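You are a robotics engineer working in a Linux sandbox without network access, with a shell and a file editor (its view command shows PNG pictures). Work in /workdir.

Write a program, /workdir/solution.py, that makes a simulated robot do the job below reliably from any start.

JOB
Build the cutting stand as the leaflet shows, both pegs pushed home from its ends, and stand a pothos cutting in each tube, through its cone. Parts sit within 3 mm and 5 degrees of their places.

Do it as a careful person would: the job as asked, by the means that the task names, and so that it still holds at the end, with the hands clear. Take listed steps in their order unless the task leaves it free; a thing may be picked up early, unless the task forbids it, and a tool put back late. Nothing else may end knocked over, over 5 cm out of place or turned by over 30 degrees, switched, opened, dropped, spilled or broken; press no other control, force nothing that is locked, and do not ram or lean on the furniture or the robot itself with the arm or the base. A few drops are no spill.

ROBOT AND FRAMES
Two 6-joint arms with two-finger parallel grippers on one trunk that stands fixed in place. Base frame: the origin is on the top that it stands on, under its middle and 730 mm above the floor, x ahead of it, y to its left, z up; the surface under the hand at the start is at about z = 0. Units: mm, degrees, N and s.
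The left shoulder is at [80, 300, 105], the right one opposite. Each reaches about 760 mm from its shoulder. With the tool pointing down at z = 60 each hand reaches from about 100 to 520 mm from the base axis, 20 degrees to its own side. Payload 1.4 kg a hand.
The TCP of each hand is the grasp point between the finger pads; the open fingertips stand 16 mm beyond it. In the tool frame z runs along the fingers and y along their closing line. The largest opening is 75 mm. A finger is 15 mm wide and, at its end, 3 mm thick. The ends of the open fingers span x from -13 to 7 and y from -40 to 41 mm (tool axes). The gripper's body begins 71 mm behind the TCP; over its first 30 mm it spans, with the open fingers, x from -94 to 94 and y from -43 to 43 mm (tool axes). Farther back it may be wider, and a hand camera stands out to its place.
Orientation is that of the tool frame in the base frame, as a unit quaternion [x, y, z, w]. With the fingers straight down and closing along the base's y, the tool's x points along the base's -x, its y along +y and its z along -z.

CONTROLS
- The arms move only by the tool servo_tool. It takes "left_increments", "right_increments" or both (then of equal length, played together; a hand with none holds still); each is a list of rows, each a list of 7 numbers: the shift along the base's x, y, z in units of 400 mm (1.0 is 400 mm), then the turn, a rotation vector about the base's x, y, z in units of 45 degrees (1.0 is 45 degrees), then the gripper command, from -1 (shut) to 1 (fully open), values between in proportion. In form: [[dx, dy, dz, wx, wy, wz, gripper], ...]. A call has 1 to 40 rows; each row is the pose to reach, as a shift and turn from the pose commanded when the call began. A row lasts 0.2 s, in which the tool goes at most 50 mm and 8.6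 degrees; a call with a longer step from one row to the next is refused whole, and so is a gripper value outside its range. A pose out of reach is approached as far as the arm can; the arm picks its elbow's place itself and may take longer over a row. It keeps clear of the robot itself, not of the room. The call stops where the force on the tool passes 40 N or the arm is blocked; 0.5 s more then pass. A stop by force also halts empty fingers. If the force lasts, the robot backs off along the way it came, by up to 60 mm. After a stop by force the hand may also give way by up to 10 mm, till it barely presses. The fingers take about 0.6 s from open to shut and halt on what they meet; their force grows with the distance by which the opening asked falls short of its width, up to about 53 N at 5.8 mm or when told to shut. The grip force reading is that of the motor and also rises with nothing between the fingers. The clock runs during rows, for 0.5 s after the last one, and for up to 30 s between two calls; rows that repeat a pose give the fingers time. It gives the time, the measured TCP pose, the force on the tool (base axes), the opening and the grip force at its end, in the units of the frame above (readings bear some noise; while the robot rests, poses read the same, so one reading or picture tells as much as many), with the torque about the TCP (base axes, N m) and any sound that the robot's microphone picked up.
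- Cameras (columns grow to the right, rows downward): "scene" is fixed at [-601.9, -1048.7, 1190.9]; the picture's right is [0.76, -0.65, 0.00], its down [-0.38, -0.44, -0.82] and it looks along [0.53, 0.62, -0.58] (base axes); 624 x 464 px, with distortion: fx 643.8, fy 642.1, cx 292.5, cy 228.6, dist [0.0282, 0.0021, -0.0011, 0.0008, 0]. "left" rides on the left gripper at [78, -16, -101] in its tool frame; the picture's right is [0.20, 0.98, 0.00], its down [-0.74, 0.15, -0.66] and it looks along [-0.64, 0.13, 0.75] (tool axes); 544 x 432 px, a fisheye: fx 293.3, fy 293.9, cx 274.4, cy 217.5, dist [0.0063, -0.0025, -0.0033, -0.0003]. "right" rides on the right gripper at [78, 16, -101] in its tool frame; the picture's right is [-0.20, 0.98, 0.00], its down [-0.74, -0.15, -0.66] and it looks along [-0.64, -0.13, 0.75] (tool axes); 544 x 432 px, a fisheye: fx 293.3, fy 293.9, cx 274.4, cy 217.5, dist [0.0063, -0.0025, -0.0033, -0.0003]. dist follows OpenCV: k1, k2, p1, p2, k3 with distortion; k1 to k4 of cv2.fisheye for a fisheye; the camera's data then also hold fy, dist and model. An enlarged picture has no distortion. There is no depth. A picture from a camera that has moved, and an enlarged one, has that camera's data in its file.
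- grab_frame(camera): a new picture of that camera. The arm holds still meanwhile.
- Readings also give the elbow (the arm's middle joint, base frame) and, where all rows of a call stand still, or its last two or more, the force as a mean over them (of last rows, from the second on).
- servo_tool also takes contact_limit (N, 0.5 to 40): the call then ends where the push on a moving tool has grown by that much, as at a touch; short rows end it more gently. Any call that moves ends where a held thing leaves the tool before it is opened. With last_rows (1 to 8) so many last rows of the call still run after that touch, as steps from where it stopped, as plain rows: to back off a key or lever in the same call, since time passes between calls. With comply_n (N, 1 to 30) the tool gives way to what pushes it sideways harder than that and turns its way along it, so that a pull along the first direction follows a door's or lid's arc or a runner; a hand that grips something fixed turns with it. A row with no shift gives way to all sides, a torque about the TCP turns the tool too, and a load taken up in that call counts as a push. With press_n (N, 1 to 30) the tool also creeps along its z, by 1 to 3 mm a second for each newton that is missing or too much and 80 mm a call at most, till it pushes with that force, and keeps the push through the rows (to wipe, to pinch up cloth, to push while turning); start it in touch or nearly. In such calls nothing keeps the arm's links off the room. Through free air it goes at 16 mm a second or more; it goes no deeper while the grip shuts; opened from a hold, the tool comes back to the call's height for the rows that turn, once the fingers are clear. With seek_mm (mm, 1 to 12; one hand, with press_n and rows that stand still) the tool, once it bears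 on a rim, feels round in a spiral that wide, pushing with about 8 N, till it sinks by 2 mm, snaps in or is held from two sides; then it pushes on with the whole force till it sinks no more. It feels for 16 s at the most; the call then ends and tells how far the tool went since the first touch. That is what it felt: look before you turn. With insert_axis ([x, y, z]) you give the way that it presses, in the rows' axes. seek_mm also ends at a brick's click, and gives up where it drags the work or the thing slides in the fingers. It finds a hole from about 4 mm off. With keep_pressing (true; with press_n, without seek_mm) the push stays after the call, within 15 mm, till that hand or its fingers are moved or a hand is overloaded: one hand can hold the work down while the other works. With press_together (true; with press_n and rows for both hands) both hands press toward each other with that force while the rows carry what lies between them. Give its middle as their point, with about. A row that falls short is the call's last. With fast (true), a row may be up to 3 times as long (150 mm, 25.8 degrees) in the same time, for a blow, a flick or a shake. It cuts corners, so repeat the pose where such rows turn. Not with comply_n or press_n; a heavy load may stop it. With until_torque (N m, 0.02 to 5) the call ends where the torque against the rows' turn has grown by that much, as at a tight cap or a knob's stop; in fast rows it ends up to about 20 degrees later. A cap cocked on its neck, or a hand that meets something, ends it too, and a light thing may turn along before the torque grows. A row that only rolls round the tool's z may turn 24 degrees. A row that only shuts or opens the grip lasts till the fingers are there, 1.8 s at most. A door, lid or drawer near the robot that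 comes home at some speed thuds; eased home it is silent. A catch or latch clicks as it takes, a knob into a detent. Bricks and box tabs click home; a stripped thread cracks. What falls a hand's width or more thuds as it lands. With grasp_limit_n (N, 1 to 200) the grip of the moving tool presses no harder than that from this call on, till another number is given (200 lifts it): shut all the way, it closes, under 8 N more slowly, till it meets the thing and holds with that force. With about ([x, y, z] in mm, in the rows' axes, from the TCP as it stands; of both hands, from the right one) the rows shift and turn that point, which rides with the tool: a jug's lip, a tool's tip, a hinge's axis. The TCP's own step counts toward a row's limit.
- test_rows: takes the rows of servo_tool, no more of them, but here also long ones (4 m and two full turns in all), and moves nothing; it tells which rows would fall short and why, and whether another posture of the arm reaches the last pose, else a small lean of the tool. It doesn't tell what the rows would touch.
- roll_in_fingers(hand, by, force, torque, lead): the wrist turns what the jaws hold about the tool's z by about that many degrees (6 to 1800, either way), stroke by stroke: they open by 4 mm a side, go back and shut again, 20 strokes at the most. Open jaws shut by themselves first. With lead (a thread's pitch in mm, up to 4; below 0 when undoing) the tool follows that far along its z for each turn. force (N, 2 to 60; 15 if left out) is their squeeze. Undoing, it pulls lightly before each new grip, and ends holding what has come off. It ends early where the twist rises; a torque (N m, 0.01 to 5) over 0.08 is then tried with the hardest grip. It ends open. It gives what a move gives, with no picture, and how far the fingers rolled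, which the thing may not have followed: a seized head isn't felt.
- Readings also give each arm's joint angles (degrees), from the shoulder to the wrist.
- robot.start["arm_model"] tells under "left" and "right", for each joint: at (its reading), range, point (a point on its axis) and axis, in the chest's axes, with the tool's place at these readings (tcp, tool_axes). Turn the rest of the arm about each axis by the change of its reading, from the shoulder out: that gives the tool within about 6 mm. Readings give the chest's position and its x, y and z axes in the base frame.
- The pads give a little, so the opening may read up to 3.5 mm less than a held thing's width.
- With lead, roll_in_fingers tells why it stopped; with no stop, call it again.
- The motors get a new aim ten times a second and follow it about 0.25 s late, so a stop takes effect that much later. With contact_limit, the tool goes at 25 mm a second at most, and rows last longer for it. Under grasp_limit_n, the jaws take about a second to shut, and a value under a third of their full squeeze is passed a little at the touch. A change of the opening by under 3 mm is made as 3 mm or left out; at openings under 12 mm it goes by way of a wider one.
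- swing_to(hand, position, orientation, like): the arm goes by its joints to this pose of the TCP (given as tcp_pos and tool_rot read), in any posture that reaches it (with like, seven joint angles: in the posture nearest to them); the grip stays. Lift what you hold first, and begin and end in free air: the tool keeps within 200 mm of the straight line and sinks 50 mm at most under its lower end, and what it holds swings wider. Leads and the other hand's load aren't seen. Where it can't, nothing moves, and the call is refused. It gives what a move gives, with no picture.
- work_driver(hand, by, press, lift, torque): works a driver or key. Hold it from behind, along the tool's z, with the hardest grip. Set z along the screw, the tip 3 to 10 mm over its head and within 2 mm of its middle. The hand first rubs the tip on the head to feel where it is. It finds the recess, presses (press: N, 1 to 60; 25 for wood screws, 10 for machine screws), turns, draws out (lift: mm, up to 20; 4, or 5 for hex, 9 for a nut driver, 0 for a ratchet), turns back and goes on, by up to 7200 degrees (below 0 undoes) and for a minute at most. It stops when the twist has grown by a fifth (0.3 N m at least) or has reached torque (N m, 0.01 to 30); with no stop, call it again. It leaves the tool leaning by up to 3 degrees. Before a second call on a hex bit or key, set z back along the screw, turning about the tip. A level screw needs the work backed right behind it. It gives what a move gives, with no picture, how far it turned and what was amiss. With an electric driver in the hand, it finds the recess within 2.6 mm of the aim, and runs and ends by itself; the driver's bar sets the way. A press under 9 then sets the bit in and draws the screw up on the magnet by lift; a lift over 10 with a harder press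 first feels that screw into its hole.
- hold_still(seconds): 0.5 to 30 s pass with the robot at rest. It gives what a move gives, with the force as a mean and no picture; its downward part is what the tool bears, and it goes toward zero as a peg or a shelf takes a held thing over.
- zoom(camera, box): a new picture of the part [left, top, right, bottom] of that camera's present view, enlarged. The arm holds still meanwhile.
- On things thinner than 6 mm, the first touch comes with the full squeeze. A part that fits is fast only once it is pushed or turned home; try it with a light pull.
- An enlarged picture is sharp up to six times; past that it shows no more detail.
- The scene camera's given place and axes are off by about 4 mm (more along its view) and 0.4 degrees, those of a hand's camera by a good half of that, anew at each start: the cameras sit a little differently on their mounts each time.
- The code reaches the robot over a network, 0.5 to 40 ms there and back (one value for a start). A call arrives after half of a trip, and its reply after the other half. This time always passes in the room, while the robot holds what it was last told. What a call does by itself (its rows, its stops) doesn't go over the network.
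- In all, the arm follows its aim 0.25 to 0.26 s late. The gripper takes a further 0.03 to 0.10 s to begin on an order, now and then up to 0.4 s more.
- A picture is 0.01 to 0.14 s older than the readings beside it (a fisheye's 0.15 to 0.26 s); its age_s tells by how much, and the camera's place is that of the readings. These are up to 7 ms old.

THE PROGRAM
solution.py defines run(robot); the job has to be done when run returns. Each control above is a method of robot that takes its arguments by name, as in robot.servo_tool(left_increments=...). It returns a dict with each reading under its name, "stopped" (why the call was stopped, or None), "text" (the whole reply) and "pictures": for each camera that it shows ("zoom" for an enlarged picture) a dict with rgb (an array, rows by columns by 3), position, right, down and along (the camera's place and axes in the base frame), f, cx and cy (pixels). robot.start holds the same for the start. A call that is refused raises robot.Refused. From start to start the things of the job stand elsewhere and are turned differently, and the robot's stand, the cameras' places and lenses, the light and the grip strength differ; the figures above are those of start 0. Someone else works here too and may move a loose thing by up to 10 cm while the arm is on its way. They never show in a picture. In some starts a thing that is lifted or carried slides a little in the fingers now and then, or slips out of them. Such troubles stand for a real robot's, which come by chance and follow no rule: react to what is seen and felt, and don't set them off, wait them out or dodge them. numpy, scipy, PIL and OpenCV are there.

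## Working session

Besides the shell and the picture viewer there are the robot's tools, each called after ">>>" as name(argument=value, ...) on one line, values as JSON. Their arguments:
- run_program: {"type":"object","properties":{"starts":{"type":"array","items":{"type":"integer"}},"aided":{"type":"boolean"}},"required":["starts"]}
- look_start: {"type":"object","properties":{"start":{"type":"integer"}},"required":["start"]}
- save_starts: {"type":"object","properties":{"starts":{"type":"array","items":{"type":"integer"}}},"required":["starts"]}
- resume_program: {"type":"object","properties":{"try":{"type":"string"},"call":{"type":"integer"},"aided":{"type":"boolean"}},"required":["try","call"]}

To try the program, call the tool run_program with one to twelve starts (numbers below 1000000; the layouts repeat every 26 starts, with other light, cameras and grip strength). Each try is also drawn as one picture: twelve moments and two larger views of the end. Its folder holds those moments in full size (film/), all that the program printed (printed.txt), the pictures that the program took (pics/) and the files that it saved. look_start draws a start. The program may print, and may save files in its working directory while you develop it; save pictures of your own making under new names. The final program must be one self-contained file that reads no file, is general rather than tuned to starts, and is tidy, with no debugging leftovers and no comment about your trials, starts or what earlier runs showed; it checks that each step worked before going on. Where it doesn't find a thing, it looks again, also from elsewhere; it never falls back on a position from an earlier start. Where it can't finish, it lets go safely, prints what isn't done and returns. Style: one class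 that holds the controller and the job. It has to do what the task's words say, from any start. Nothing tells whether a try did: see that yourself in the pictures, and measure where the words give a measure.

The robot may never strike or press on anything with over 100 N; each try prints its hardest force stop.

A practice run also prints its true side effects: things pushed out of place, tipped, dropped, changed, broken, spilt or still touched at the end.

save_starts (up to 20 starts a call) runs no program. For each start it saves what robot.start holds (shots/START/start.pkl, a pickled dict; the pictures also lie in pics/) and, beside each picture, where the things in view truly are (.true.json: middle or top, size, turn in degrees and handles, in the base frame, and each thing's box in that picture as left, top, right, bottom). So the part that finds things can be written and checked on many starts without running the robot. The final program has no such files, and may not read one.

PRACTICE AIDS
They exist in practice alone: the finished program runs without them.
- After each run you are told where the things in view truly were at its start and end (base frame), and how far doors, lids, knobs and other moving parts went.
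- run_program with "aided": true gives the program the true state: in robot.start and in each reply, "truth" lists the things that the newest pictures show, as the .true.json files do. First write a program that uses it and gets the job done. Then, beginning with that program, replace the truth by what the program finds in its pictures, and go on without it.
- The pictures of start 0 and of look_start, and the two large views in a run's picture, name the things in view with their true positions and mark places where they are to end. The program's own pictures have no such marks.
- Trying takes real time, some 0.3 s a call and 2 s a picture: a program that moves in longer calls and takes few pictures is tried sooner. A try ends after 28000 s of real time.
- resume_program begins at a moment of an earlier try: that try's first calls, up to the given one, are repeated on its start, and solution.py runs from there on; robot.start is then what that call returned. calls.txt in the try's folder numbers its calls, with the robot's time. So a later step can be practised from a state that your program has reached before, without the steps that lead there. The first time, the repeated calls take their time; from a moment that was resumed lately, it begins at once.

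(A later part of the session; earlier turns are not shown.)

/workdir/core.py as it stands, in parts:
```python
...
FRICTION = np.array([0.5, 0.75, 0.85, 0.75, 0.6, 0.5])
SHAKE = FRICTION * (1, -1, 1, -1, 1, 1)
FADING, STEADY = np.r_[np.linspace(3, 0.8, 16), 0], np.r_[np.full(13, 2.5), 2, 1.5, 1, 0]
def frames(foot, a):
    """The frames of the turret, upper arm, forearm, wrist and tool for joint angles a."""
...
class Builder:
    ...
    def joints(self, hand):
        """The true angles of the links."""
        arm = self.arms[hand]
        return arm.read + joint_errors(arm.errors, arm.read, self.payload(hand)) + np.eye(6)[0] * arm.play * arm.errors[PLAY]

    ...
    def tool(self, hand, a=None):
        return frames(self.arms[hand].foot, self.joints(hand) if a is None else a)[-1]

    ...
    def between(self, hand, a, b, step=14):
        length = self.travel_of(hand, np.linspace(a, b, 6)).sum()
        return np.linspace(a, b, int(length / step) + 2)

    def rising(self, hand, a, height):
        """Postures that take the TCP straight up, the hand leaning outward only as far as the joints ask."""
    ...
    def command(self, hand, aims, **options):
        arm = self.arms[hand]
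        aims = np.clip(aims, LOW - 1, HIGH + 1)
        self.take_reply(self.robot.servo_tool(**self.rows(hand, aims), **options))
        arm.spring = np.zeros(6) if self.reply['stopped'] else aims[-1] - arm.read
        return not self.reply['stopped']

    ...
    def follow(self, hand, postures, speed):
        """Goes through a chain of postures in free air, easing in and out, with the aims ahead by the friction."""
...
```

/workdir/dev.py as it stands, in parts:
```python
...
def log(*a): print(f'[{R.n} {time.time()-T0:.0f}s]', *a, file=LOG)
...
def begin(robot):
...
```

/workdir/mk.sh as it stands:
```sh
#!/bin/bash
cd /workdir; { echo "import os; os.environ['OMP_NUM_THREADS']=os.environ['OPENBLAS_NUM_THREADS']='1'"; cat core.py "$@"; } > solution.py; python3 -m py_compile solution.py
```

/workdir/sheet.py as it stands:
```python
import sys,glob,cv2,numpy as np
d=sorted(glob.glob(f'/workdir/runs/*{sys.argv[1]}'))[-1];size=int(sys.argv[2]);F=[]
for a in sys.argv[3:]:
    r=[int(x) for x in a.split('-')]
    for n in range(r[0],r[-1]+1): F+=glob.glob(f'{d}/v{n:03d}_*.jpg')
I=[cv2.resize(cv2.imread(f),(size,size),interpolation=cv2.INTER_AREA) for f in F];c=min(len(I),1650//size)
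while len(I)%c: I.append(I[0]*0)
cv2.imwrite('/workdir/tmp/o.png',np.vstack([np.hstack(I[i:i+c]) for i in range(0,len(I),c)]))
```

>>> run_program(starts=[0,13,16,9])

```text
start 0: the program ran to its end; ended at 1548 s after 629 calls; force stops 0; side effects: none; picture: runs/016_start0/film.png
truly, at the start (base frame, mm): walnut base board middle [387.0, 103.0, 12.0], turned -91.0 degrees; walnut rail middle [271.0, 47.0, 8.0], turned -86.0 degrees; walnut upright middle [466.0, -173.0, 64.0], turned -93.0 degrees; locking peg middle [325.0, 622.0, 9.0], turned -31.0 degrees; walnut upright middle [463.0, -233.0, 64.0], turned -93.0 degrees; locking peg middle [163.0, -138.0, 9.0], turned -9.0 degrees; brass name plate middle [458.0, -308.0, 28.0], turned -93.0 degrees; glass tube middle [525.0, 515.0, 53.0], turned -152.0 degrees; ceramic cone middle [418.0, -428.0, 15.0], turned 131.0 degrees; pothos cutting middle [373.0, 608.0, 15.0], turned 110.0 degrees; glass tube middle [378.0, 390.0, 53.0], turned 134.0 degrees; ceramic cone middle [146.0, 23.0, 15.0], turned 122.0 degrees; pothos cutting middle [525.0, 642.0, 15.0], turned -130.0 degrees; glass tube middle [185.0, 305.0, 53.0], turned -123.0 degrees; ceramic cone middle [294.0, -330.0, 15.0], turned -31.0 degrees; pothos cutting middle [176.0, 461.0, 15.0], turned 21.0 degrees
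truly, at the end (base frame, mm): walnut base board middle [387.0, 103.0, 12.0], turned -91.0 degrees; walnut rail middle [271.0, 47.0, 8.0], turned -86.0 degrees; walnut upright middle [389.0, 275.0, 66.0], turned -91.0 degrees; locking peg middle [325.0, 622.0, 9.0], turned -31.0 degrees; walnut upright middle [385.0, -69.0, 66.0], turned -91.0 degrees; locking peg middle [191.0, -179.0, 9.0], turned 126.0 degrees; brass name plate middle [458.0, -308.0, 28.0], turned -93.0 degrees; glass tube middle [525.0, 515.0, 53.0], turned -152.0 degrees; ceramic cone middle [418.0, -428.0, 15.0], turned 131.0 degrees; pothos cutting middle [373.0, 608.0, 15.0], turned 110.0 degrees; glass tube middle [355.0, 429.0, 53.0], turned 145.0 degrees; ceramic cone middle [175.0, -163.0, 32.0], turned 150.0 degrees; pothos cutting middle [525.0, 642.0, 15.0], turned -130.0 degrees; ceramic cone middle [294.0, -330.0, 15.0], turned -31.0 degrees; pothos cutting middle [176.0, 461.0, 15.0], turned 21.0 degrees; glass tube middle [194.0, 514.0, 53.0], turned 16.0 degrees
crash RuntimeError: the rail would not go into its seat

start 13: the program ran to its end; ended at 1111 s after 475 calls; force stops 0; side effects: pc rail is still touched; picture: runs/016_start13/film.png
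truly, at the start (base frame, mm): walnut base board middle [363.0, 0.0, 12.0], turned -90.0 degrees; walnut rail middle [239.0, -28.0, 8.0], turned -94.0 degrees; walnut upright middle [445.0, -291.0, 64.0], turned -88.0 degrees; locking peg middle [148.0, 281.0, 9.0], turned -168.0 degrees; walnut upright middle [447.0, -351.0, 64.0], turned -88.0 degrees; locking peg middle [156.0, -344.0, 9.0], turned -113.0 degrees; brass name plate middle [449.0, -426.0, 28.0], turned -88.0 degrees; glass tube middle [337.0, 353.0, 53.0], turned -162.0 degrees; ceramic cone middle [633.0, -233.0, 15.0], turned -116.0 degrees; pothos cutting middle [412.0, 569.0, 20.0], turned -82.0 degrees; glass tube middle [584.0, 491.0, 53.0], turned -38.0 degrees; ceramic cone middle [289.0, -482.0, 15.0], turned -84.0 degrees; pothos cutting middle [108.0, 489.0, 50.0], turned -85.0 degrees; glass tube middle [230.0, 365.0, 53.0], turned -9.0 degrees; ceramic cone middle [307.0, -361.0, 15.0], turned 22.0 degrees; pothos cutting middle [482.0, 336.0, 7.0], turned -3.0 degrees
truly, at the end (base frame, mm): walnut base board middle [362.0, 1.0, 12.0], turned -90.0 degrees; walnut rail middle [341.0, 41.0, 141.0], turned -91.0 degrees; locking peg middle [148.0, 281.0, 9.0], turned -168.0 degrees; walnut upright middle [363.0, -171.0, 66.0], turned -90.0 degrees; locking peg middle [156.0, -344.0, 9.0], turned -113.0 degrees; brass name plate middle [449.0, -426.0, 28.0], turned -88.0 degrees; glass tube middle [337.0, 353.0, 53.0], turned -162.0 degrees; ceramic cone middle [633.0, -233.0, 15.0], turned -116.0 degrees; pothos cutting middle [412.0, 569.0, 20.0], turned -82.0 degrees; glass tube middle [584.0, 491.0, 53.0], turned -38.0 degrees; ceramic cone middle [289.0, -482.0, 15.0],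 turned -84.0 degrees; pothos cutting middle [108.0, 489.0, 50.0], turned -85.0 degrees; glass tube middle [230.0, 365.0, 53.0], turned -9.0 degrees; ceramic cone middle [307.0, -361.0, 15.0], turned 22.0 degrees; pothos cutting middle [482.0, 336.0, 7.0], turned -3.0 degrees; glass tube middle [372.0, 273.0, 53.0], turned 104.0 degrees
crash RuntimeError: the rail does not go into its seat

start 16: the program ran to its end; ended at 607 s after 280 calls; force stops 0; side effects: none; picture: runs/016_start16/film.png
truly, at the start (base frame, mm): walnut base board middle [421.0, -263.0, 12.0], turned -92.0 degrees; walnut rail middle [197.0, -318.0, 8.0], turned 99.0 degrees; walnut upright middle [507.0, -572.0, 64.0], turned -89.0 degrees; locking peg middle [193.0, -56.0, 9.0], turned -146.0 degrees; walnut upright middle [508.0, -632.0, 64.0], turned -89.0 degrees; locking peg middle [695.0, -569.0, 9.0], turned -129.0 degrees; brass name plate middle [510.0, -707.0, 28.0], turned -89.0 degrees; glass tube middle [191.0, 118.0, 53.0], turned -118.0 degrees; ceramic cone middle [167.0, -585.0, 15.0], turned -134.0 degrees; pothos cutting middle [305.0, 156.0, 2.0], turned 136.0 degrees; glass tube middle [268.0, 10.0, 53.0], turned 1.0 degrees; ceramic cone middle [247.0, -701.0, 15.0], turned 112.0 degrees; pothos cutting middle [407.0, 292.0, 15.0], turned 48.0 degrees; glass tube middle [302.0, 200.0, 53.0], turned -111.0 degrees; ceramic cone middle [321.0, -501.0, 15.0], turned -20.0 degrees; pothos cutting middle [593.0, 133.0, 50.0], turned -79.0 degrees
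truly, at the end (base frame, mm): walnut base board middle [421.0, -263.0, 12.0], turned -92.0 degrees; walnut rail middle [199.0, -320.0, 8.0], turned 99.0 degrees; walnut upright middle [426.0, -92.0, 66.0], turned -92.0 degrees; locking peg middle [193.0, -56.0, 9.0], turned -146.0 degrees; walnut upright middle [415.0, -436.0, 66.0], turned -92.0 degrees; locking peg middle [695.0, -569.0, 9.0], turned -129.0 degrees; brass name plate middle [510.0, -706.0, 28.0], turned -89.0 degrees; glass tube middle [191.0, 118.0, 53.0], turned -118.0 degrees; ceramic cone middle [167.0, -585.0, 15.0], turned -134.0 degrees; pothos cutting middle [305.0, 156.0, 2.0], turned 136.0 degrees; glass tube middle [268.0, 10.0, 53.0], turned 1.0 degrees; ceramic cone middle [247.0, -701.0, 15.0], turned 112.0 degrees; pothos cutting middle [407.0, 292.0, 15.0], turned 48.0 degrees; glass tube middle [302.0, 200.0, 53.0], turned -111.0 degrees; ceramic cone middle [321.0, -501.0, 15.0], turned -20.0 degrees; pothos cutting middle [593.0, 133.0, 50.0], turned -79.0 degrees
crash RuntimeError: the rail does not go into its seat

start 9: the program ran to its end; ended at 878 s after 394 calls; force stops 0; side effects: pc rail is still touched; picture: runs/016_start9/film.png
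truly, at the start (base frame, mm): walnut base board middle [408.0, -60.0, 12.0], turned -97.0 degrees; walnut rail middle [288.0, -50.0, 8.0], turned -90.0 degrees; walnut upright middle [515.0, -362.0, 64.0], turned -87.0 degrees; locking peg middle [499.0, 471.0, 9.0], turned 76.0 degrees; walnut upright middle [518.0, -422.0, 64.0], turned -87.0 degrees; locking peg middle [452.0, -335.0, 9.0], turned -79.0 degrees; brass name plate middle [521.0, -497.0, 28.0], turned -87.0 degrees; glass tube middle [412.0, 221.0, 53.0], turned -107.0 degrees; ceramic cone middle [181.0, -79.0, 15.0], turned -18.0 degrees; pothos cutting middle [637.0, 229.0, 4.0], turned 169.0 degrees; glass tube middle [346.0, 220.0, 53.0], turned -169.0 degrees; ceramic cone middle [414.0, -537.0, 15.0], turned -18.0 degrees; pothos cutting middle [625.0, 362.0, 15.0], turned 99.0 degrees; glass tube middle [428.0, 341.0, 53.0], turned 176.0 degrees; ceramic cone middle [155.0, -224.0, 15.0], turned 55.0 degrees; pothos cutting middle [324.0, 290.0, 15.0], turned 139.0 degrees
truly, at the end (base frame, mm): walnut base board middle [408.0, -60.0, 12.0], turned -97.0 degrees; walnut rail middle [381.0, -22.0, 144.0], turned -97.0 degrees; walnut upright middle [428.0, 111.0, 66.0], turned -97.0 degrees; locking peg middle [499.0, 471.0, 9.0], turned 76.0 degrees; walnut upright middle [388.0, -231.0, 66.0], turned -97.0 degrees; locking peg middle [452.0, -335.0, 9.0], turned -79.0 degrees; brass name plate middle [521.0, -497.0, 28.0], turned -87.0 degrees; glass tube middle [412.0, 221.0, 53.0], turned -107.0 degrees; ceramic cone middle [181.0, -79.0, 15.0], turned -18.0 degrees; pothos cutting middle [637.0, 229.0, 4.0], turned 169.0 degrees; glass tube middle [346.0, 220.0, 53.0], turned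 -169.0 degrees; ceramic cone middle [414.0, -537.0, 15.0], turned -18.0 degrees; pothos cutting middle [625.0, 362.0, 15.0], turned 99.0 degrees; glass tube middle [428.0, 341.0, 53.0], turned 176.0 degrees; ceramic cone middle [155.0, -224.0, 15.0], turned 55.0 degrees; pothos cutting middle [324.0, 290.0, 15.0], turned 138.0 degrees
crash RuntimeError: the rail does not go into its seat
```

```bash
cd /workdir && sed -n '/CHECKPOINT survey/,$p' runs/016_start9/log.txt | cut -c1-210 | head -130
```

```text
[177 285s] CHECKPOINT survey call 177 9_327.1
[178 286s] CHECKPOINT take upright8 (516.7,-420.3,5.8 yaw -87.4 tilt 0.1) right cost 3.3 seat tcp [ 0.  0. 66.] lean 50 a [-19.  16. 111.   6. -17. -15.] in [-0.8 -0.   0.6] out [0. 0. 1.] call 178 9_328.4
[179 287s] set_fingers right 36 -> 36.0 force 0.1
[181 293s] settle False [-1.1  3.1 -3.4] rot [0.8 0.5 0.1]
[182 293s] locate upright 1 pic 5 share 0.87 n 233 moved [-2.  -1.1  1.4  0.1 -0.   0.2] (515.5,-418.4,7.1 yaw -87.3 tilt 0.1)
[184 297s] settle True [-0.5 -0.9 -0.6] rot [ 0.   0.1 -0.2]
[187 302s] settle True [ 0.1 -0.7 -0.4] rot [-0.   0.  -0.3]
[188 304s] set_fingers right 0 -> 13.2 force 50.9
[190 308s] held pic 6 share 0.84 n 172 slid [-1.   0.4 -1.1 -0.1 -0.8 -0.1]
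[190 308s] take === upright8 True
[192 318s] settle False [-2.7 -0.4 -1.3] rot [-0.2  0.7  0.3]
[193 319s] held pic 7 share 0.86 n 174 slid [ 0.5  0.1 -0.4  0.1 -1.1 -0.1]
[194 320s] locate stand 1 pic 8 share 1.00 n 338 moved [ 0.1 -0.4  0.5 -0.  -0.  -0. ] (406.4,-59.1,0.5 yaw -96.7 tilt 0.1)
[199 339s] settle False [-0.1  0.5 -0.4] rot [-0.   0.1 -0. ]
[200 343s] left_to_go 11.6 [-0.5  0.3 11.6  0.2  0.1 -0.1] F [-0.8, -0.6, -0.9] w 13.2
[201 348s] left_to_go 2.7 [-0.5  0.6  2.7  0.6  0.   0.2] F [-2.2, 0.0, 2.7] w 13.2
[202 354s] left_to_go 2.7 [ 0.5  0.9  2.7  0.7  0.1 -0.1] F [-2.6, 0.3, 4.0] w 13.2
[202 354s] left_to_go 2.7 [ 0.5  0.9  2.7  0.7  0.1 -0.1] F [-2.6, 0.3, 4.0] w 13.2
[205 364s] settle False [-0.2  0.4  0.5] rot [ 0.1 -0.   0.1]
[206 364s] held pic 9 share 0.90 n 185 slid [ 0.3 -0.   0.6  0.1  1.3  0.2]
[207 365s] locate stand 1 pic 10 share 1.00 n 339 moved [ 0.2 -0.2  0.   0.  -0.  -0.1] (406.2,-59.3,0.6 yaw -96.8 tilt 0.0)
[209 373s] settle True [-0.3  0.3  0. ] rot [0.1 0.1 0.2]
[210 379s] left_to_go 16.5 [-1.4  5.3 16.5  1.1  0.4 -0.2] F [-0.2, 0.6, 0.6] w 13.2
[211 385s] left_to_go 16.1 [-0.2  5.1 16.1  1.3  0.3 -0.3] F [-0.4, 0.6, 0.1] w 13.2
[211 385s] left_to_go 16.1 [-0.2  5.1 16.1  1.3  0.3 -0.3] F [-0.4, 0.6, 0.1] w 13.2
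[214 397s] settle False [-0.8 -1.1 -1.3] rot [-0.2  0.1 -0.1]
[215 397s] held pic 11 share 0.88 n 181 slid [ 0.  -0.  -0.1  0.  -0.   0. ]
[216 398s] locate stand 1 pic 12 share 1.00 n 342 moved [ 0.3  0.3  0.   0.   0.  -0. ] (406.4,-59.6,0.6 yaw -96.9 tilt 0.0)
[221 421s] settle False [ 0.  -0.3  1. ] rot [ 0.  -0.1 -0.3]
[222 426s] left_to_go 15.6 [ 0.2  0.4 15.6  0.3 -0.   0. ] F [-3.9, 0.4, 3.2] w 13.2
[223 433s] left_to_go 9.9 [-0.3 -0.1  9.9 -0.  -0.2  0. ] F [1.1, 0.4, -0.1] w 13.2
[224 439s] left_to_go 1.5 [-0.6 -0.2  1.5  0.3 -0.   0.4] F [-5.2, -0.6, 3.8] w 13.2
[224 439s] left_to_go 1.5 [-0.6 -0.2  1.5  0.3 -0.   0.4] F [-5.2, -0.6, 3.8] w 13.2
[226 446s] set_fingers right 36 -> 36.0 force 0.0
[228 450s] settle False [1.1 1.3 1.3] rot [-0.  -0.2  0. ]
[229 451s] locate stand 1 pic 13 share 0.95 n 262 moved [-0.2  0.4 -0.2  0.  -0.   0.2] (406.8,-59.4,0.4 yaw -96.7 tilt 0.1)
[230 451s] locate upright 1 pic 14 share 0.90 n 312 moved [-0.3 -0.2  1.6 -0.2  0.  -0. ] (385.6,-230.0,9.3 yaw -96.9 tilt 0.2)
[230 451s] mount === upright8 True
[231 452s] CHECKPOINT take upright7 (514.0,-360.4,5.8 yaw -87.4 tilt 0.1) right cost 3.6 seat tcp [ 0.  0. 66.] lean 60 a [-11.  10. 127. -15. -12.  -7.] in [0. 0. 1.] out [-0.9  0.1  0.5] call 231 9_470.2
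[232 453s] set_fingers right 36 -> 36.0 force 0.1
[234 458s] settle False [ 0.1 -0.3 -0.9] rot [ 0.4 -0.  -0.1]
[235 458s] locate upright 1 pic 15 share 0.86 n 284 moved [-0.8 -1.6  0.5  0.4 -0.1  0.1] (512.4,-359.6,6.3 yaw -87.3 tilt 0.5)
[237 462s] settle True [0.7 0.5 0.5] rot [ 0.1 -0.1 -0. ]
[239 465s] settle True [-0.2 -0.9  0.3] rot [-0.1 -0.1  0. ]
[240 467s] set_fingers right 0 -> 13.2 force 51.0
[242 471s] held pic 16 share 0.86 n 180 slid [-0.3  0.5 -1.5  0.1 -5.2 -0.1]
[242 471s] take === upright7 True
[244 483s] settle False [-0.1  0.5  3. ] rot [ 0.2 -0.1  0.2]
[245 483s] held pic 17 share 0.87 n 179 slid [-0.2  0.  -0.3  0.  -1.6 -0. ]
[246 484s] locate stand 1 pic 18 share 0.88 n 415 moved [-0.5  0.1  0.8 -0.1  0.1  0.1] (407.0,-58.9,1.2 yaw -96.6 tilt 0.1)
[251 506s] settle False [-0.5  1.1 -1.9] rot [ 0.1 -0.1 -0. ]
[252 512s] left_to_go 15.4 [ 0.   0.5 15.4 -0.   0.2  0.1] F [0.6, 1.5, -1.3] w 13.2
[253 518s] left_to_go 17.7 [-1.8  2.8 17.7  0.7  0.9 -0.3] F [-1.0, -1.6, -0.5] w 13.2
[253 518s] left_to_go 17.7 [-1.8  2.8 17.7  0.7  0.9 -0.3] F [-1.0, -1.6, -0.5] w 13.2
[256 533s] settle False [-0.5 -1.4  2.4] rot [-0.1  0.2  0.1]
[257 534s] held pic 19 share 0.85 n 176 slid [ 0.1 -0.1  0.6 -0.1  2.2  0.1]
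[258 535s] locate stand 1 pic 20 share 0.88 n 403 moved [ 0.3  0.7 -0.  -0.   0.1 -0.1] (407.7,-59.3,1.2 yaw -96.8 tilt 0.1)
[263 557s] settle True [ 0.1 -0.1  0.4] rot [ 0.1  0.1 -0.1]
[264 562s] left_to_go 12.1 [ 0.2 -0.9 12.1 -0.1  0.5  0.1] F [-0.5, -0.2, 0.2] w 13.2
[265 567s] left_to_go 2.4 [ 1.   1.4  2.4  0.5  0.1 -0.1] F [-1.2, 4.3, 2.7] w 13.2
[265 567s] left_to_go 2.4 [ 1.   1.4  2.4  0.5  0.1 -0.1] F [-1.2, 4.3, 2.7] w 13.2
[267 573s] set_fingers right 36 -> 36.0 force 0.0
[269 577s] settle False [ 0.7 -1.5  0. ] rot [-0.3 -0.2 -0. ]
[270 578s] locate stand 1 pic 21 share 0.95 n 317 moved [-0.1 -0.4  0.2  0.   0.   0.1] (407.2,-59.2,1.4 yaw -96.7 tilt 0.1)
[271 578s] locate upright 1 pic 22 share 0.96 n 255 moved [ 0.4 -3.7  1.5 -0.5 -0.3 -2. ] (424.2,111.5,10.0 yaw -98.7 tilt 0.6)
[271 578s] mount === upright7 True
[272 579s] CHECKPOINT take rail5 (287.1,-48.4,-0.4 yaw -90.0 tilt 0.1) right cost 4.9 seat tcp [-5.  0. 19.] lean 24 a [ 44.  10. 119.  34. -17. -44.] in [0. 0. 1.] out [-0.  -0.4  0.9] call 272 9_577.3
[273 580s] set_fingers right 75 -> 74.9 force 0.1
[275 586s] settle False [0.5 0.6 1.4] rot [ 0.2  0.3 -0.3]
[276 586s] locate rail 1 pic 23 share 0.94 n 335 moved [-0.1 -0.4  0.6 -0.   0.1 -0. ] (286.7,-48.3,0.2 yaw -90.0 tilt 0.1)
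[279 592s] settle True [-0.   0.9  0.3] rot [-0.  -0.1  0.1]
[281 596s] settle True [-0.2 -0.2 -0.5] rot [-0.1  0.1 -0. ]
[282 597s] set_fingers right 0 -> 53.5 force 51.0
[284 600s] held pic 24 share 0.91 n 307 slid [-0.1  0.1 -0.1  0.2  0.1 -0. ]
[284 600s] take === rail5 True
[286 608s] settle False [-1.2 -1.  -2.3] rot [-0.3  0.5 -0.2]
[287 608s] held pic 25 share 0.89 n 301 slid [-0.  -0.  -0.  -0.2 -0.   0.1]
[288 609s] locate stand 1 pic 26 share 1.00 n 73 moved [-5.  -6.8  0.   0.   0.  -0.3] (401.0,-53.4,1.4 yaw -97.0 tilt 0.1)
[293 626s] settle False [ 0.5  0.9 -0.5  2.   0.7 -0.5] rot [ 0.   0.1 -0.2]
[295 632s] held pic 27 share 0.89 n 301 slid [ 0.  -0.  -0.  -0.1  0.1  0.1]
[295 632s] left_to_go 37.1 [-1.9  1.  36.8 -0.7  0.1  0. ] F [0.2, 0.8, 1.4] w 53.5
[297 640s] held pic 28 share 0.89 n 302 slid [-0.  -0.  -0.  -0.1  0.1  0.1]
[297 640s] left_to_go 37.0 [-1.7  1.2 36.6 -0.7  0.1  0.1] F [-1.0, -0.3, -0.3] w 53.5
[297 640s] left_to_go 37.0 [-1.7  1.2 36.6 -0.7  0.1  0.1] F [-1.0, -0.3, -0.3] w 53.5
[300 651s] settle False [-1.3  0.5  0.3] rot [ 0.  -0.   0.2]
[301 651s] held pic 29 share 0.88 n 297 slid [-0.  -0.  -0.  -0.1 -0.   0. ]
[302 652s] locate stand 1 pic 30 share 1.00 n 75 moved [-5.  -5.7  0.   0.   0.   0.2] (396.0,-47.7,1.4 yaw -96.8 tilt 0.1)
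[304 657s] settle True [ 0.2 -0.3  0.   0.2 -0.3  0.5] rot [ 0.1 -0.   0. ]
[306 663s] held pic 31 share 0.90 n 306 slid [ 0.  -0.  -0.  -0.1  0.   0.1]
[306 663s] left_to_go 37.3 [-1.2 -2.1 37.  -0.9  0.1 -0.1] F [-0.2, -0.1, 2.6] w 53.5
[308 669s] held pic 32 share 0.89 n 303 slid [ 0.  -0.  -0.  -0.1  0.1  0. ]
[308 669s] left_to_go 37.4 [-1.5 -2.4 37.2 -1.1  0.1 -0.2] F [0.5, -0.6, 0.3] w 53.5
[308 669s] left_to_go 37.4 [-1.5 -2.4 37.2 -1.1  0.1 -0.2] F [0.5, -0.6, 0.3] w 53.5
[311 680s] settle False [ 1.3 -0.  -0.5] rot [-0.  -0.2  0.2]
[312 681s] held pic 33 share 0.90 n 306 slid [ 0.  -0.  -0.  -0.2 -0.   0.1]
[313 681s] locate stand 1 pic 34 share 1.00 n 74 moved [ 0.7 -1.7 -0.  -0.  -0.   0.1] (394.2,-48.2,1.4 yaw -96.6 tilt 0.1)
[318 702s] settle False [-0.8 -0.6  0.5 -0.3 -0.7  0.7] rot [ 0.  -0.  -0.1]
[320 709s] held pic 35 share 0.90 n 306 slid [ 0.  -0.   0.  -0.  -0.1  0. ]
[320 709s] left_to_go 37.4 [-2.3 -0.8 37.1 -0.9  0.1 -0.3] F [1.8, 0.8, 2.1] w 53.5
[322 716s] held pic 36 share 0.91 n 308 slid [-0.   0.  -0.   0.   0.2 -0. ]
[322 716s] left_to_go 37.2 [-2.4  1.1 36.7 -0.8  0.2 -0.1] F [-0.9, -0.4, 0.1] w 53.5
[322 716s] left_to_go 37.2 [-2.4  1.1 36.7 -0.8  0.2 -0.1] F [-0.9, -0.4, 0.1] w 53.5
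[325 726s] settle False [ 0.1 -0.3  3.4] rot [ 0.1 -0.4  0.1]
[326 727s] held pic 37 share 0.91 n 310 slid [ 0.  -0.  -0.  -0.1 -0.   0. ]
[327 727s] locate stand 1 pic 38 share 1.00 n 75 moved [-5.  -2.8 -0.  -0.   0.   0.1] (392.1,-43.0,1.4 yaw -96.5 tilt 0.1)
[332 748s] settle False [-0.1  0.2  2.  -1.5  0.4  2.9] rot [ 0.1 -0.1  0.2]
[334 755s] held pic 39 share 0.92 n 312 slid [-0.   0.   0.   0.   0.1 -0. ]
[334 755s] left_to_go 37.0 [-1.3 -1.  36.8 -1.   0.1 -0.5] F [1.3, 1.8, 4.5] w 53.5
[336 761s] held pic 40 share 0.92 n 312 slid [-0.  -0.  -0.  -0.   0.2  0. ]
[336 761s] left_to_go 37.1 [-1.6 -2.  36.6 -0.7  0.1 -0.5] F [0.8, -0.3, 2.4] w 53.5
[336 761s] left_to_go 37.1 [-1.6 -2.  36.6 -0.7  0.1 -0.5] F [0.8, -0.3, 2.4] w 53.5
[339 774s] settle False [-0.1 -0.5 -0.7] rot [-0.1 -0.1 -0.1]
[340 775s] held pic 41 share 0.90 n 306 slid [-0.   0.   0.  -0.  -0.1  0. ]
[341 776s] locate stand 1 pic 42 share 1.00 n 74 moved [-5.  -2.7 -0.  -0.   0.  -0.1] (390.0,-37.8,1.4 yaw -96.7 tilt 0.1)
[346 796s] settle False [ 0.8  1.5  0.1 -0.4  1.6  0.3] rot [ 0.  -0.   0.2]
[348 802s] held pic 43 share 0.90 n 306 slid [-0.   0.   0.   0.   0.1 -0. ]
[348 802s] left_to_go 36.8 [-2.8  0.5 36.7 -1.   0.1 -0.4] F [-0.2, 0.8, 3.8] w 53.5
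[350 810s] held pic 44 share 0.90 n 305 slid [-0.  -0.  -0.  -0.   0.2  0. ]
[350 810s] left_to_go 37.1 [-2.7 -0.  36.7 -0.9  0.1 -0.4] F [1.1, 0.5, 3.8] w 53.5
[350 810s] left_to_go 37.1 [-2.7 -0.  36.7 -0.9  0.1 -0.4] F [1.1, 0.5, 3.8] w 53.5
[353 823s] settle False [-0.3 -0.9 -0.7] rot [ 0.1 -0.  -0.2]
[354 824s] held pic 45 share 0.92 n 311 slid [ 0. -0.  0. -0. -0.  0.]
[355 824s] locate stand 1 pic 46 share 1.00 n 74 moved [-5.  -3.3 -0.  -0.   0.  -0.1] (387.3,-32.5,1.4 yaw -96.8 tilt 0.1)
[360 845s] settle False [ 1.7  0.9 -0.1 -0.3  1.1  1.4] rot [ 0.2 -0.   0.3]
[362 851s] held pic 47 share 0.89 n 305 slid [-0.  -0.   3.   0.1  0.8  0.1]
[362 851s] left_to_go 37.1 [ 1.9 -1.4 36.5 -1.1  0.2 -0.3] F [1.0, 0.6, 4.9] w 53.5
[364 858s] held pic 48 share 0.88 n 303 slid [-0.2  0.  -0.2 -0.1  1.  -0. ]
[364 858s] left_to_go 37.2 [ 1.6 -2.8 36.7 -0.8  0.2 -0.1] F [1.5, 0.0, 3.3] w 53.5
[364 858s] left_to_go 37.2 [ 1.6 -2.8 36.7 -0.8  0.2 -0.1] F [1.5, 0.0, 3.3] w 53.5
[367 869s] settle False [ 0.  -1.3 -4.5] rot [-0.5  0.4 -0.3]
```

```bash
cd /workdir && cat > dev_x.py <<'EOF'
def run(robot):
    b = begin(robot); np.set_printoptions(precision=2)
    try:
        h = 'right'; arm = b.arms[h]; b.unknown = []
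        b.follow(h, b.rising(h, b.joints(h), 200)[1:], 100)
        for post in ([-10, 5, 105, 55, 0, 10], [-20, 42, 62, 25, -20, -40]):
            a0 = np.array(post, float)
            b.follow(h, b.between(h, b.joints(h), a0)[1:], 100)
            log('posture', post, b.tool(h)[:3, 3])
            for _ in range(2): b.command(h, a0 + (FADING * (-1) ** np.arange(17))[:, None] * SHAKE); arm.spring *= 0.3
            S = np.array([1, -1, -1, -1, 1, 1.])
            def back(size, n, lead):
                return np.vstack([np.outer([.5, 1, 1], S * size)] + [np.linspace(S * size, -S * FRICTION * lead, n + 1)[1:], [-S * FRICTION * lead] * 2])
            kinds = {'fade17': (FADING * (-1) ** np.arange(17))[:, None] * SHAKE,
                     'fade36': (np.r_[np.linspace(2.6, 0.9, 35), 0] * (-1) ** np.arange(36))[:, None] * SHAKE,
                     'square': (np.r_[np.repeat(np.linspace(1.7, 0.6, 12) * (-1) ** np.arange(12), 2), 0])[:, None] * SHAKE,
                     'back2': back(2.2, 2, .8), 'back5': back(2.2, 5, .8), 'back12': back(2.2, 12, .8)}
            for name, rows in kinds.items():
                res = []
                for k in range(7):
                    d = b.rng.uniform(-.3, .3, 6)
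                    b.command(h, a0 + d + rows); res.append(arm.read - a0 - d)
                res = np.array(res); tip = frames(arm.nominal, a0 + res)[-1][:, :3, 3]
                log(name, 'mean', res.mean(0), 'sd', res.std(0, ddof=1), 'tip sd', tip.std(0, ddof=1))
    except Exception: log(traceback.format_exc()); print('crash')
EOF
./mk.sh dev.py dev_x.py; for s in 0 13 16; do echo == $s; grep -E "===|CHECKPOINT|NONE|FAILED|missing|Error|REPLY" runs/016_start$s/log.txt | cut -c1-200 | head -40; done
```

```text
== 0
[183 295s] missing [] cpu 64.633087471
[184 309s] CHECKPOINT survey call 184 0_347.5
[197 329s] plan_aside cutting22 (288.1,153.4,5.8 yaw -30.3 tilt 81.0) NONE
[198 332s] CHECKPOINT take upright8 (465.0,-225.1,7.0 yaw -92.4 tilt 0.1) right cost 3.4 seat tcp [ 0.  0. 66.] lean 50 a [ 14.   3. 126.   2.  13.  11.] in [-0.4  0.   0.9] out [0. 0. 1.] call 198 0_
[213 358s] take === upright8 True
[230 421s] mount === upright8 True
[230 422s] plan_aside cutting22 (288.1,153.4,5.8 yaw -30.3 tilt 81.0) NONE
[231 424s] CHECKPOINT take upright7 (467.5,-165.1,7.1 yaw -92.4 tilt 0.1) left cost 4.2 seat tcp [ 0.  0. 66.] lean 60 a [-58.  56.  50.  31. -45. -37.] in [-0.9  0.   0.5] out [0. 0. 1.] call 231 0_4
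[246 451s] take === upright7 True
[284 611s] mount === upright7 True
[284 613s] plan_aside cutting22 (288.1,153.4,5.8 yaw -30.3 tilt 81.0) NONE
[284 614s] plan_aside cutting22 (288.1,153.4,5.8 yaw -30.3 tilt 81.0) NONE
[284 616s] plan_aside cutting22 (288.1,153.4,5.8 yaw -30.3 tilt 81.0) NONE
[285 624s] CHECKPOINT take tube17 (247.9,318.6,0.0 yaw 0.0 tilt 0.0) left cost 2.9 RELAY (179.6,514.7,0.0 yaw 17.4 tilt 0.0) tcp [-0.  0. 99.] lean 20 a [  4. -26. 130.  58.  -9. -25.] in [0. 0. 1.] o
[297 642s] take === tube17 True
[305 663s] set_down === tube17 True
[305 665s] plan_aside cutting22 (288.1,153.4,5.8 yaw -30.3 tilt 81.0) NONE
[305 666s] plan_aside cutting22 (288.1,153.4,5.8 yaw -30.3 tilt 81.0) NONE
[305 669s] plan_aside cutting22 (288.1,153.4,5.8 yaw -30.3 tilt 81.0) NONE
[306 676s] CHECKPOINT take tube19 (176.9,308.8,0.0 yaw -0.0 tilt 0.0) left cost 3.6 RELAY (266.2,556.4,0.0 yaw -134.3 tilt 0.0) tcp [-0.  0. 99.] lean 10 a [  7. -34. 134.  72.  -4. -22.] in [0. 0. 1.
[318 693s] take === tube19 True
[326 711s] set_down === tube19 True
[326 713s] plan_aside cutting22 (288.1,153.4,5.8 yaw -30.3 tilt 81.0) NONE
[326 715s] plan_aside cutting22 (288.1,153.4,5.8 yaw -30.3 tilt 81.0) NONE
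[326 717s] plan_aside cutting22 (288.1,153.4,5.8 yaw -30.3 tilt 81.0) NONE
[327 723s] CHECKPOINT take peg15 (162.9,-136.4,0.2 yaw 169.9 tilt 0.0) right cost 3.8 RELAY (171.4,-111.9,0.0 yaw -128.1 tilt 0.0) tcp [-13.  -0.  18.] lean 7 a [ 48. -10. 138.  49.   6.  58.] in [0. 
[341 747s] take === peg15 True
[348 765s] set_down === peg15 True
[348 767s] plan_aside cutting22 (288.1,153.4,5.8 yaw -30.3 tilt 81.0) NONE
[348 769s] plan_aside cutting22 (288.1,153.4,5.8 yaw -30.3 tilt 81.0) NONE
[348 771s] plan_aside cutting22 (288.1,153.4,5.8 yaw -30.3 tilt 81.0) NONE
[349 777s] CHECKPOINT take peg15 (171.4,-111.9,0.0 yaw -128.1 tilt 0.0) right cost 3.8 RELAY (187.2,-153.4,0.0 yaw -79.0 tilt 0.0) tcp [-13.  -0.  18.] lean 7 a [ 58.  -1. 130.  44.   0.   6.] in [0. 
[360 792s] take === peg15 True
[368 813s] set_down === peg15 True
[368 815s] plan_aside cutting22 (288.1,153.4,5.8 yaw -30.3 tilt 81.0) NONE
[368 817s] plan_aside cutting22 (288.1,153.4,5.8 yaw -30.3 tilt 81.0) NONE
[368 819s] plan_aside cutting22 (288.1,153.4,5.8 yaw -30.3 tilt 81.0) NONE
[369 825s] CHECKPOINT take peg15 (187.2,-153.4,0.0 yaw -79.0 tilt 0.0) right cost 3.8 RELAY (171.0,-164.0,0.0 yaw 165.7 tilt 0.0) tcp [-14.  -0.  18.] lean 0 a [ 60.  -3. 133.  50.  -0. -41.] in [ 0. 
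[382 846s] take === peg15 True
[383 848s] REPLY servo_tool {} stopped in row 6 (right hand): the held thing left the tool; the commanded pose is now the measured one ['heard: thud', 'stopped in row 6 (right hand): the held thing le
== 13
[213 367s] missing [] cpu 75.691946136
[214 375s] CHECKPOINT survey call 214 13_420.4
[215 376s] CHECKPOINT take upright21 (452.6,-349.2,6.4 yaw -88.0 tilt 0.1) right cost 3.3 seat tcp [ 0.  0. 84.] lean 30 a [ -8.  11. 104.  37.  -5.  -9.] in [-0.5 -0.   0.9] out [0. 0. 1.] call 215 1
[227 401s] take === upright21 True
[256 510s] mount === upright21 True
[257 511s] CHECKPOINT take upright20 (450.5,-289.2,6.5 yaw -88.0 tilt 0.1) right cost 3.6 seat tcp [ 0.  0. 66.] lean 60 a [  1.  -5. 142. -17.  -1.  -0.] in [0. 0. 1.] out [-0.9 -0.   0.5] call 257 1
[269 530s] take === upright20 True
[350 849s] mount === upright20 True
[351 850s] CHECKPOINT take rail5 (242.4,-28.8,0.2 yaw -94.0 tilt 0.1) right cost 4.7 seat tcp [-6.  0. 18.] lean 30 a [ 51.   2. 129.  23. -17. -31.] in [0. 0. 1.] out [ 0.  -0.5  0.9] call 351 13_801
[362 871s] take === rail5 True
    raise RuntimeError(f'the {thing.kind} does not go into its seat')
RuntimeError: the rail does not go into its seat
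== 16
[178 283s] missing [] cpu 58.07159529
[179 297s] CHECKPOINT survey call 179 16_334.5
[180 298s] CHECKPOINT take upright8 (493.3,-637.7,6.8 yaw -90.4 tilt 0.1) right cost 3.7 seat tcp [ 0.  0. 66.] lean 50 a [-45.  38.  77.  26. -32. -33.] in [-0.8  0.   0.6] out [0. 0. 1.] call 180 16
[193 324s] take === upright8 True
[223 430s] mount === upright8 True
[224 431s] CHECKPOINT take upright7 (493.7,-577.7,6.9 yaw -90.4 tilt 0.1) right cost 3.2 seat tcp [ 0.  0. 66.] lean 40 a [-37.  34.  79.  34. -22. -30.] in [-0.6  0.   0.8] out [-0.6  0.   0.8] call 
[236 452s] take === upright7 True
[264 537s] mount === upright7 True
[265 538s] CHECKPOINT take rail5 (189.1,-321.6,0.0 yaw -82.3 tilt 0.0) right cost 6.1 seat tcp [ 4.  0. 19.] lean 18 a [-39.  -7. 142.  58. -12.  42.] in [ 0.  -0.3  1. ] out [0. 0. 1.] call 265 16_56
[279 562s] take === rail5 True
[280 564s] REPLY servo_tool {} stopped in row 1 (right hand): the held thing left the tool; the commanded pose is now the measured one ['stopped in row 1 (right hand): the held thing left the tool; th
[280 564s] go FAILED right [-10.6  20.6  79.3  83.5 -17.2  81.9]
    raise RuntimeError(f'the {thing.kind} does not go into its seat')
RuntimeError: the rail does not go into its seat
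```

>>> run_program(starts=[0,9])

```text
start 0: the program ran to its end; ended at 386 s after 91 calls; force stops 0; side effects: plant seed feed box is still touched; picture: runs/017_start0/film.png
truly, at the start (base frame, mm): walnut base board middle [387.0, 103.0, 12.0], turned -91.0 degrees; walnut rail middle [271.0, 47.0, 8.0], turned -86.0 degrees; walnut upright middle [466.0, -173.0, 64.0], turned -93.0 degrees; locking peg middle [325.0, 622.0, 9.0], turned -31.0 degrees; walnut upright middle [463.0, -233.0, 64.0], turned -93.0 degrees; locking peg middle [163.0, -138.0, 9.0], turned -9.0 degrees; brass name plate middle [458.0, -308.0, 28.0], turned -93.0 degrees; glass tube middle [525.0, 515.0, 53.0], turned -152.0 degrees; ceramic cone middle [418.0, -428.0, 15.0], turned 131.0 degrees; pothos cutting middle [373.0, 608.0, 15.0], turned 110.0 degrees; glass tube middle [378.0, 390.0, 53.0], turned 134.0 degrees; ceramic cone middle [146.0, 23.0, 15.0], turned 122.0 degrees; pothos cutting middle [525.0, 642.0, 15.0], turned -130.0 degrees; glass tube middle [185.0, 305.0, 53.0], turned -123.0 degrees; ceramic cone middle [294.0, -330.0, 15.0], turned -31.0 degrees; pothos cutting middle [176.0, 461.0, 15.0], turned 21.0 degrees
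truly, at the end (base frame, mm): walnut base board middle [387.0, 103.0, 12.0], turned -91.0 degrees; walnut rail middle [271.0, 47.0, 8.0], turned -86.0 degrees; locking peg middle [325.0, 622.0, 9.0], turned -31.0 degrees; walnut upright middle [463.0, -233.0, 64.0], turned -93.0 degrees; locking peg middle [163.0, -138.0, 9.0], turned -9.0 degrees; brass name plate middle [458.0, -308.0, 28.0], turned -93.0 degrees; glass tube middle [525.0, 515.0, 53.0], turned -152.0 degrees; ceramic cone middle [418.0, -428.0, 15.0], turned 131.0 degrees; pothos cutting middle [373.0, 608.0, 15.0], turned 110.0 degrees; glass tube middle [378.0, 390.0, 53.0], turned 134.0 degrees; ceramic cone middle [146.0, 23.0, 15.0], turned 122.0 degrees; pothos cutting middle [525.0, 642.0, 15.0], turned -130.0 degrees; glass tube middle [185.0, 305.0, 53.0], turned -123.0 degrees; ceramic cone middle [294.0, -330.0, 15.0], turned -31.0 degrees; pothos cutting middle [176.0, 461.0, 15.0], turned 21.0 degrees; glass tube middle [256.0, 314.0, 53.0], turned -16.0 degrees

start 9: the program ran to its end; ended at 386 s after 91 calls; force stops 0; side effects: none; picture: runs/017_start9/film.png
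truly, at the start (base frame, mm): walnut base board middle [408.0, -60.0, 12.0], turned -97.0 degrees; walnut rail middle [288.0, -50.0, 8.0], turned -90.0 degrees; walnut upright middle [515.0, -362.0, 64.0], turned -87.0 degrees; locking peg middle [499.0, 471.0, 9.0], turned 76.0 degrees; walnut upright middle [518.0, -422.0, 64.0], turned -87.0 degrees; locking peg middle [452.0, -335.0, 9.0], turned -79.0 degrees; brass name plate middle [521.0, -497.0, 28.0], turned -87.0 degrees; glass tube middle [412.0, 221.0, 53.0], turned -107.0 degrees; ceramic cone middle [181.0, -79.0, 15.0], turned -18.0 degrees; pothos cutting middle [637.0, 229.0, 4.0], turned 169.0 degrees; glass tube middle [346.0, 220.0, 53.0], turned -169.0 degrees; ceramic cone middle [414.0, -537.0, 15.0], turned -18.0 degrees; pothos cutting middle [625.0, 362.0, 15.0], turned 99.0 degrees; glass tube middle [428.0, 341.0, 53.0], turned 176.0 degrees; ceramic cone middle [155.0, -224.0, 15.0], turned 55.0 degrees; pothos cutting middle [324.0, 290.0, 15.0], turned 139.0 degrees
truly, at the end (base frame, mm): walnut base board middle [408.0, -60.0, 12.0], turned -97.0 degrees; walnut rail middle [288.0, -50.0, 8.0], turned -90.0 degrees; walnut upright middle [569.0, -401.0, 64.0], turned -105.0 degrees; locking peg middle [499.0, 471.0, 9.0], turned 76.0 degrees; walnut upright middle [553.0, -459.0, 64.0], turned -105.0 degrees; locking peg middle [452.0, -335.0, 9.0], turned -79.0 degrees; brass name plate middle [534.0, -531.0, 28.0], turned -105.0 degrees; glass tube middle [412.0, 221.0, 53.0], turned -107.0 degrees; ceramic cone middle [181.0, -79.0, 15.0], turned -18.0 degrees; pothos cutting middle [637.0, 229.0, 4.0], turned 169.0 degrees; glass tube middle [346.0, 220.0, 53.0],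 turned -169.0 degrees; ceramic cone middle [414.0, -537.0, 15.0], turned -18.0 degrees; pothos cutting middle [625.0, 362.0, 15.0], turned 99.0 degrees; glass tube middle [428.0, 341.0, 53.0], turned 176.0 degrees; ceramic cone middle [155.0, -224.0, 15.0], turned 55.0 degrees; pothos cutting middle [324.0, 290.0, 15.0], turned 139.0 degrees
```

```bash
cd /workdir && cat runs/017_start*/log.txt | cut -c1-200
```

```text
[2 4s] posture [-10, 5, 105, 55, 0, 10] [ 370.81 -348.24   95.25]
[11 24s] fade17 mean [ 0.05 -0.07  0.01 -0.   -0.05  0.11] sd [0.12 0.09 0.14 0.1  0.13 0.09] tip sd [0.53 0.47 0.34]
[18 54s] fade36 mean [ 0.05 -0.07  0.   -0.1  -0.    0.06] sd [0.11 0.09 0.14 0.14 0.13 0.1 ] tip sd [0.64 0.26 0.56]
[25 74s] square mean [ 0.02 -0.18  0.02  0.07 -0.1  -0.06] sd [0.07 0.14 0.14 0.21 0.09 0.11] tip sd [0.63 0.39 0.35]
[32 81s] back2 mean [-0.13 -0.33  0.43  0.05 -0.19  0.06] sd [0.15 0.21 0.24 0.22 0.08 0.2 ] tip sd [0.9  0.94 1.01]
[39 92s] back5 mean [-0.09 -0.3   0.29  0.16 -0.23  0.13] sd [0.19 0.12 0.28 0.18 0.14 0.19] tip sd [0.73 0.93 1.02]
[46 107s] back12 mean [-0.08 -0.08  0.1   0.36 -0.19  0.04] sd [0.07 0.19 0.2  0.12 0.13 0.2 ] tip sd [0.67 0.26 0.82]
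[47 111s] posture [-20, 42, 62, 25, -20, -40] [ 642.56 -486.02  132.4 ]
[56 146s] fade17 mean [-0.49 -0.24  0.17  1.34  0.97  0.32] sd [0.07 0.19 0.36 0.33 0.17 0.07] tip sd [0.67 1.08 0.93]
[63 200s] fade36 mean [-0.4  -0.11  0.35  1.2   0.83  0.35] sd [0.07 0.12 0.29 0.24 0.36 0.11] tip sd [0.89 1.08 1.13]
[70 235s] square mean [-0.36  0.19  0.21  1.31  0.56  0.27] sd [0.09 0.12 0.4  0.5  0.33 0.15] tip sd [1.53 1.38 2.28]
[77 247s] back2 mean [-0.09 -0.13  0.62  0.85  0.06  0.12] sd [0.27 0.2  0.51 0.45 0.21 0.13] tip sd [1.43 3.28 2.5 ]
[84 262s] back5 mean [-0.27  0.16  0.23  1.08  0.05  0.23] sd [0.14 0.3  0.65 0.57 0.33 0.17] tip sd [0.88 1.67 1.51]
[91 285s] back12 mean [-0.07  0.31  0.43  0.91 -0.2   0.15] sd [0.1  0.24 0.43 0.53 0.24 0.16] tip sd [0.58 1.42 1.62]
[2 4s] posture [-10, 5, 105, 55, 0, 10] [ 370.06 -347.63   93.91]
[11 22s] fade17 mean [ 0.05 -0.07  0.17 -0.36  0.02  0.11] sd [0.08 0.1  0.1  0.11 0.07 0.09] tip sd [0.66 0.53 0.45]
[18 51s] fade36 mean [ 0.04 -0.04  0.22 -0.43  0.19  0.22] sd [0.11 0.05 0.11 0.11 0.13 0.1 ] tip sd [0.82 0.49 0.32]
[25 70s] square mean [ 0.06  0.04  0.02 -0.18  0.1   0.03] sd [0.05 0.1  0.08 0.18 0.09 0.12] tip sd [0.75 0.22 0.47]
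[32 77s] back2 mean [ 0.06  0.06  0.23 -0.3   0.08  0.2 ] sd [0.13 0.2  0.3  0.2  0.13 0.24] tip sd [0.78 0.63 1.03]
[39 86s] back5 mean [ 0.01 -0.05  0.34 -0.19  0.04  0.06] sd [0.11 0.15 0.1  0.1  0.07 0.19] tip sd [0.72 0.57 0.63]
[46 100s] back12 mean [-0.02 -0.02  0.35 -0.14 -0.01  0.01] sd [0.1  0.12 0.15 0.16 0.07 0.12] tip sd [0.81 0.5  0.91]
[47 104s] posture [-20, 42, 62, 25, -20, -40] [ 649.82 -480.81  126.16]
[56 124s] fade17 mean [ 0.03  0.02 -0.39  0.4  -0.06 -0.18] sd [0.12 0.09 0.3  0.22 0.1  0.1 ] tip sd [0.73 1.15 1.69]
[63 156s] fade36 mean [ 0.01  0.04 -0.23  0.15  0.08 -0.08] sd [0.07 0.09 0.29 0.22 0.1  0.08] tip sd [0.61 0.62 1.93]
[70 180s] square mean [ 0.01  0.1  -0.38  0.28 -0.07 -0.11] sd [0.12 0.1  0.26 0.17 0.1  0.07] tip sd [0.81 1.03 1.97]
[77 188s] back2 mean [-0.16 -0.33 -0.07  0.38 -0.29 -0.19] sd [0.14 0.25 0.75 0.45 0.14 0.13] tip sd [1.72 1.06 3.91]
[84 199s] back5 mean [-0.12 -0.15 -0.02  0.29 -0.22 -0.17] sd [0.06 0.11 0.28 0.21 0.11 0.11] tip sd [1.05 0.72 1.95]
[91 215s] back12 mean [-0.11 -0.1   0.06  0.45 -0.19 -0.22] sd [0.06 0.2  0.25 0.4  0.16 0.07] tip sd [0.81 0.48 2.06]
```

```bash
cd /workdir && python3 sheet.py 016_start9 540 8 13 14 21 26 27; grep -E "===|REPLY" runs/016_start0/log.txt | tail -22 | cut -c1-250
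```

```text
[398 888s] take === tube18 True
[406 908s] set_down === tube18 True
[422 949s] take === cone11 True
[429 964s] set_down === cone11 True
[442 996s] take === cone11 True
[449 1011s] set_down === cone11 True
[463 1047s] take === cone11 True
[471 1067s] set_down === cone11 True
[484 1101s] take === cone11 True
[492 1124s] set_down === cone11 True
[512 1154s] find_lost === cone11 (177.8,-170.1,0.0 yaw -0.0 tilt 0.0)
[512 1154s] take === cone11 False
[535 1194s] find_lost === cone11 (180.5,-166.5,0.0 yaw -0.0 tilt 0.0)
[535 1194s] take === cone11 False
[558 1242s] find_lost === cone11 (180.1,-165.7,-0.0 yaw -0.0 tilt 0.0)
[558 1242s] take === cone11 False
[582 1291s] find_lost === cone11 (177.4,-165.7,-0.0 yaw 0.0 tilt 0.0)
[582 1291s] take === cone11 False
[606 1343s] find_lost === cone11 (181.7,-168.4,-0.0 yaw -0.0 tilt 0.0)
[606 1343s] take === cone11 False
[629 1391s] find_lost === cone11 (175.6,-170.0,0.0 yaw -0.0 tilt 0.0)
[629 1391s] take === cone11 False
```

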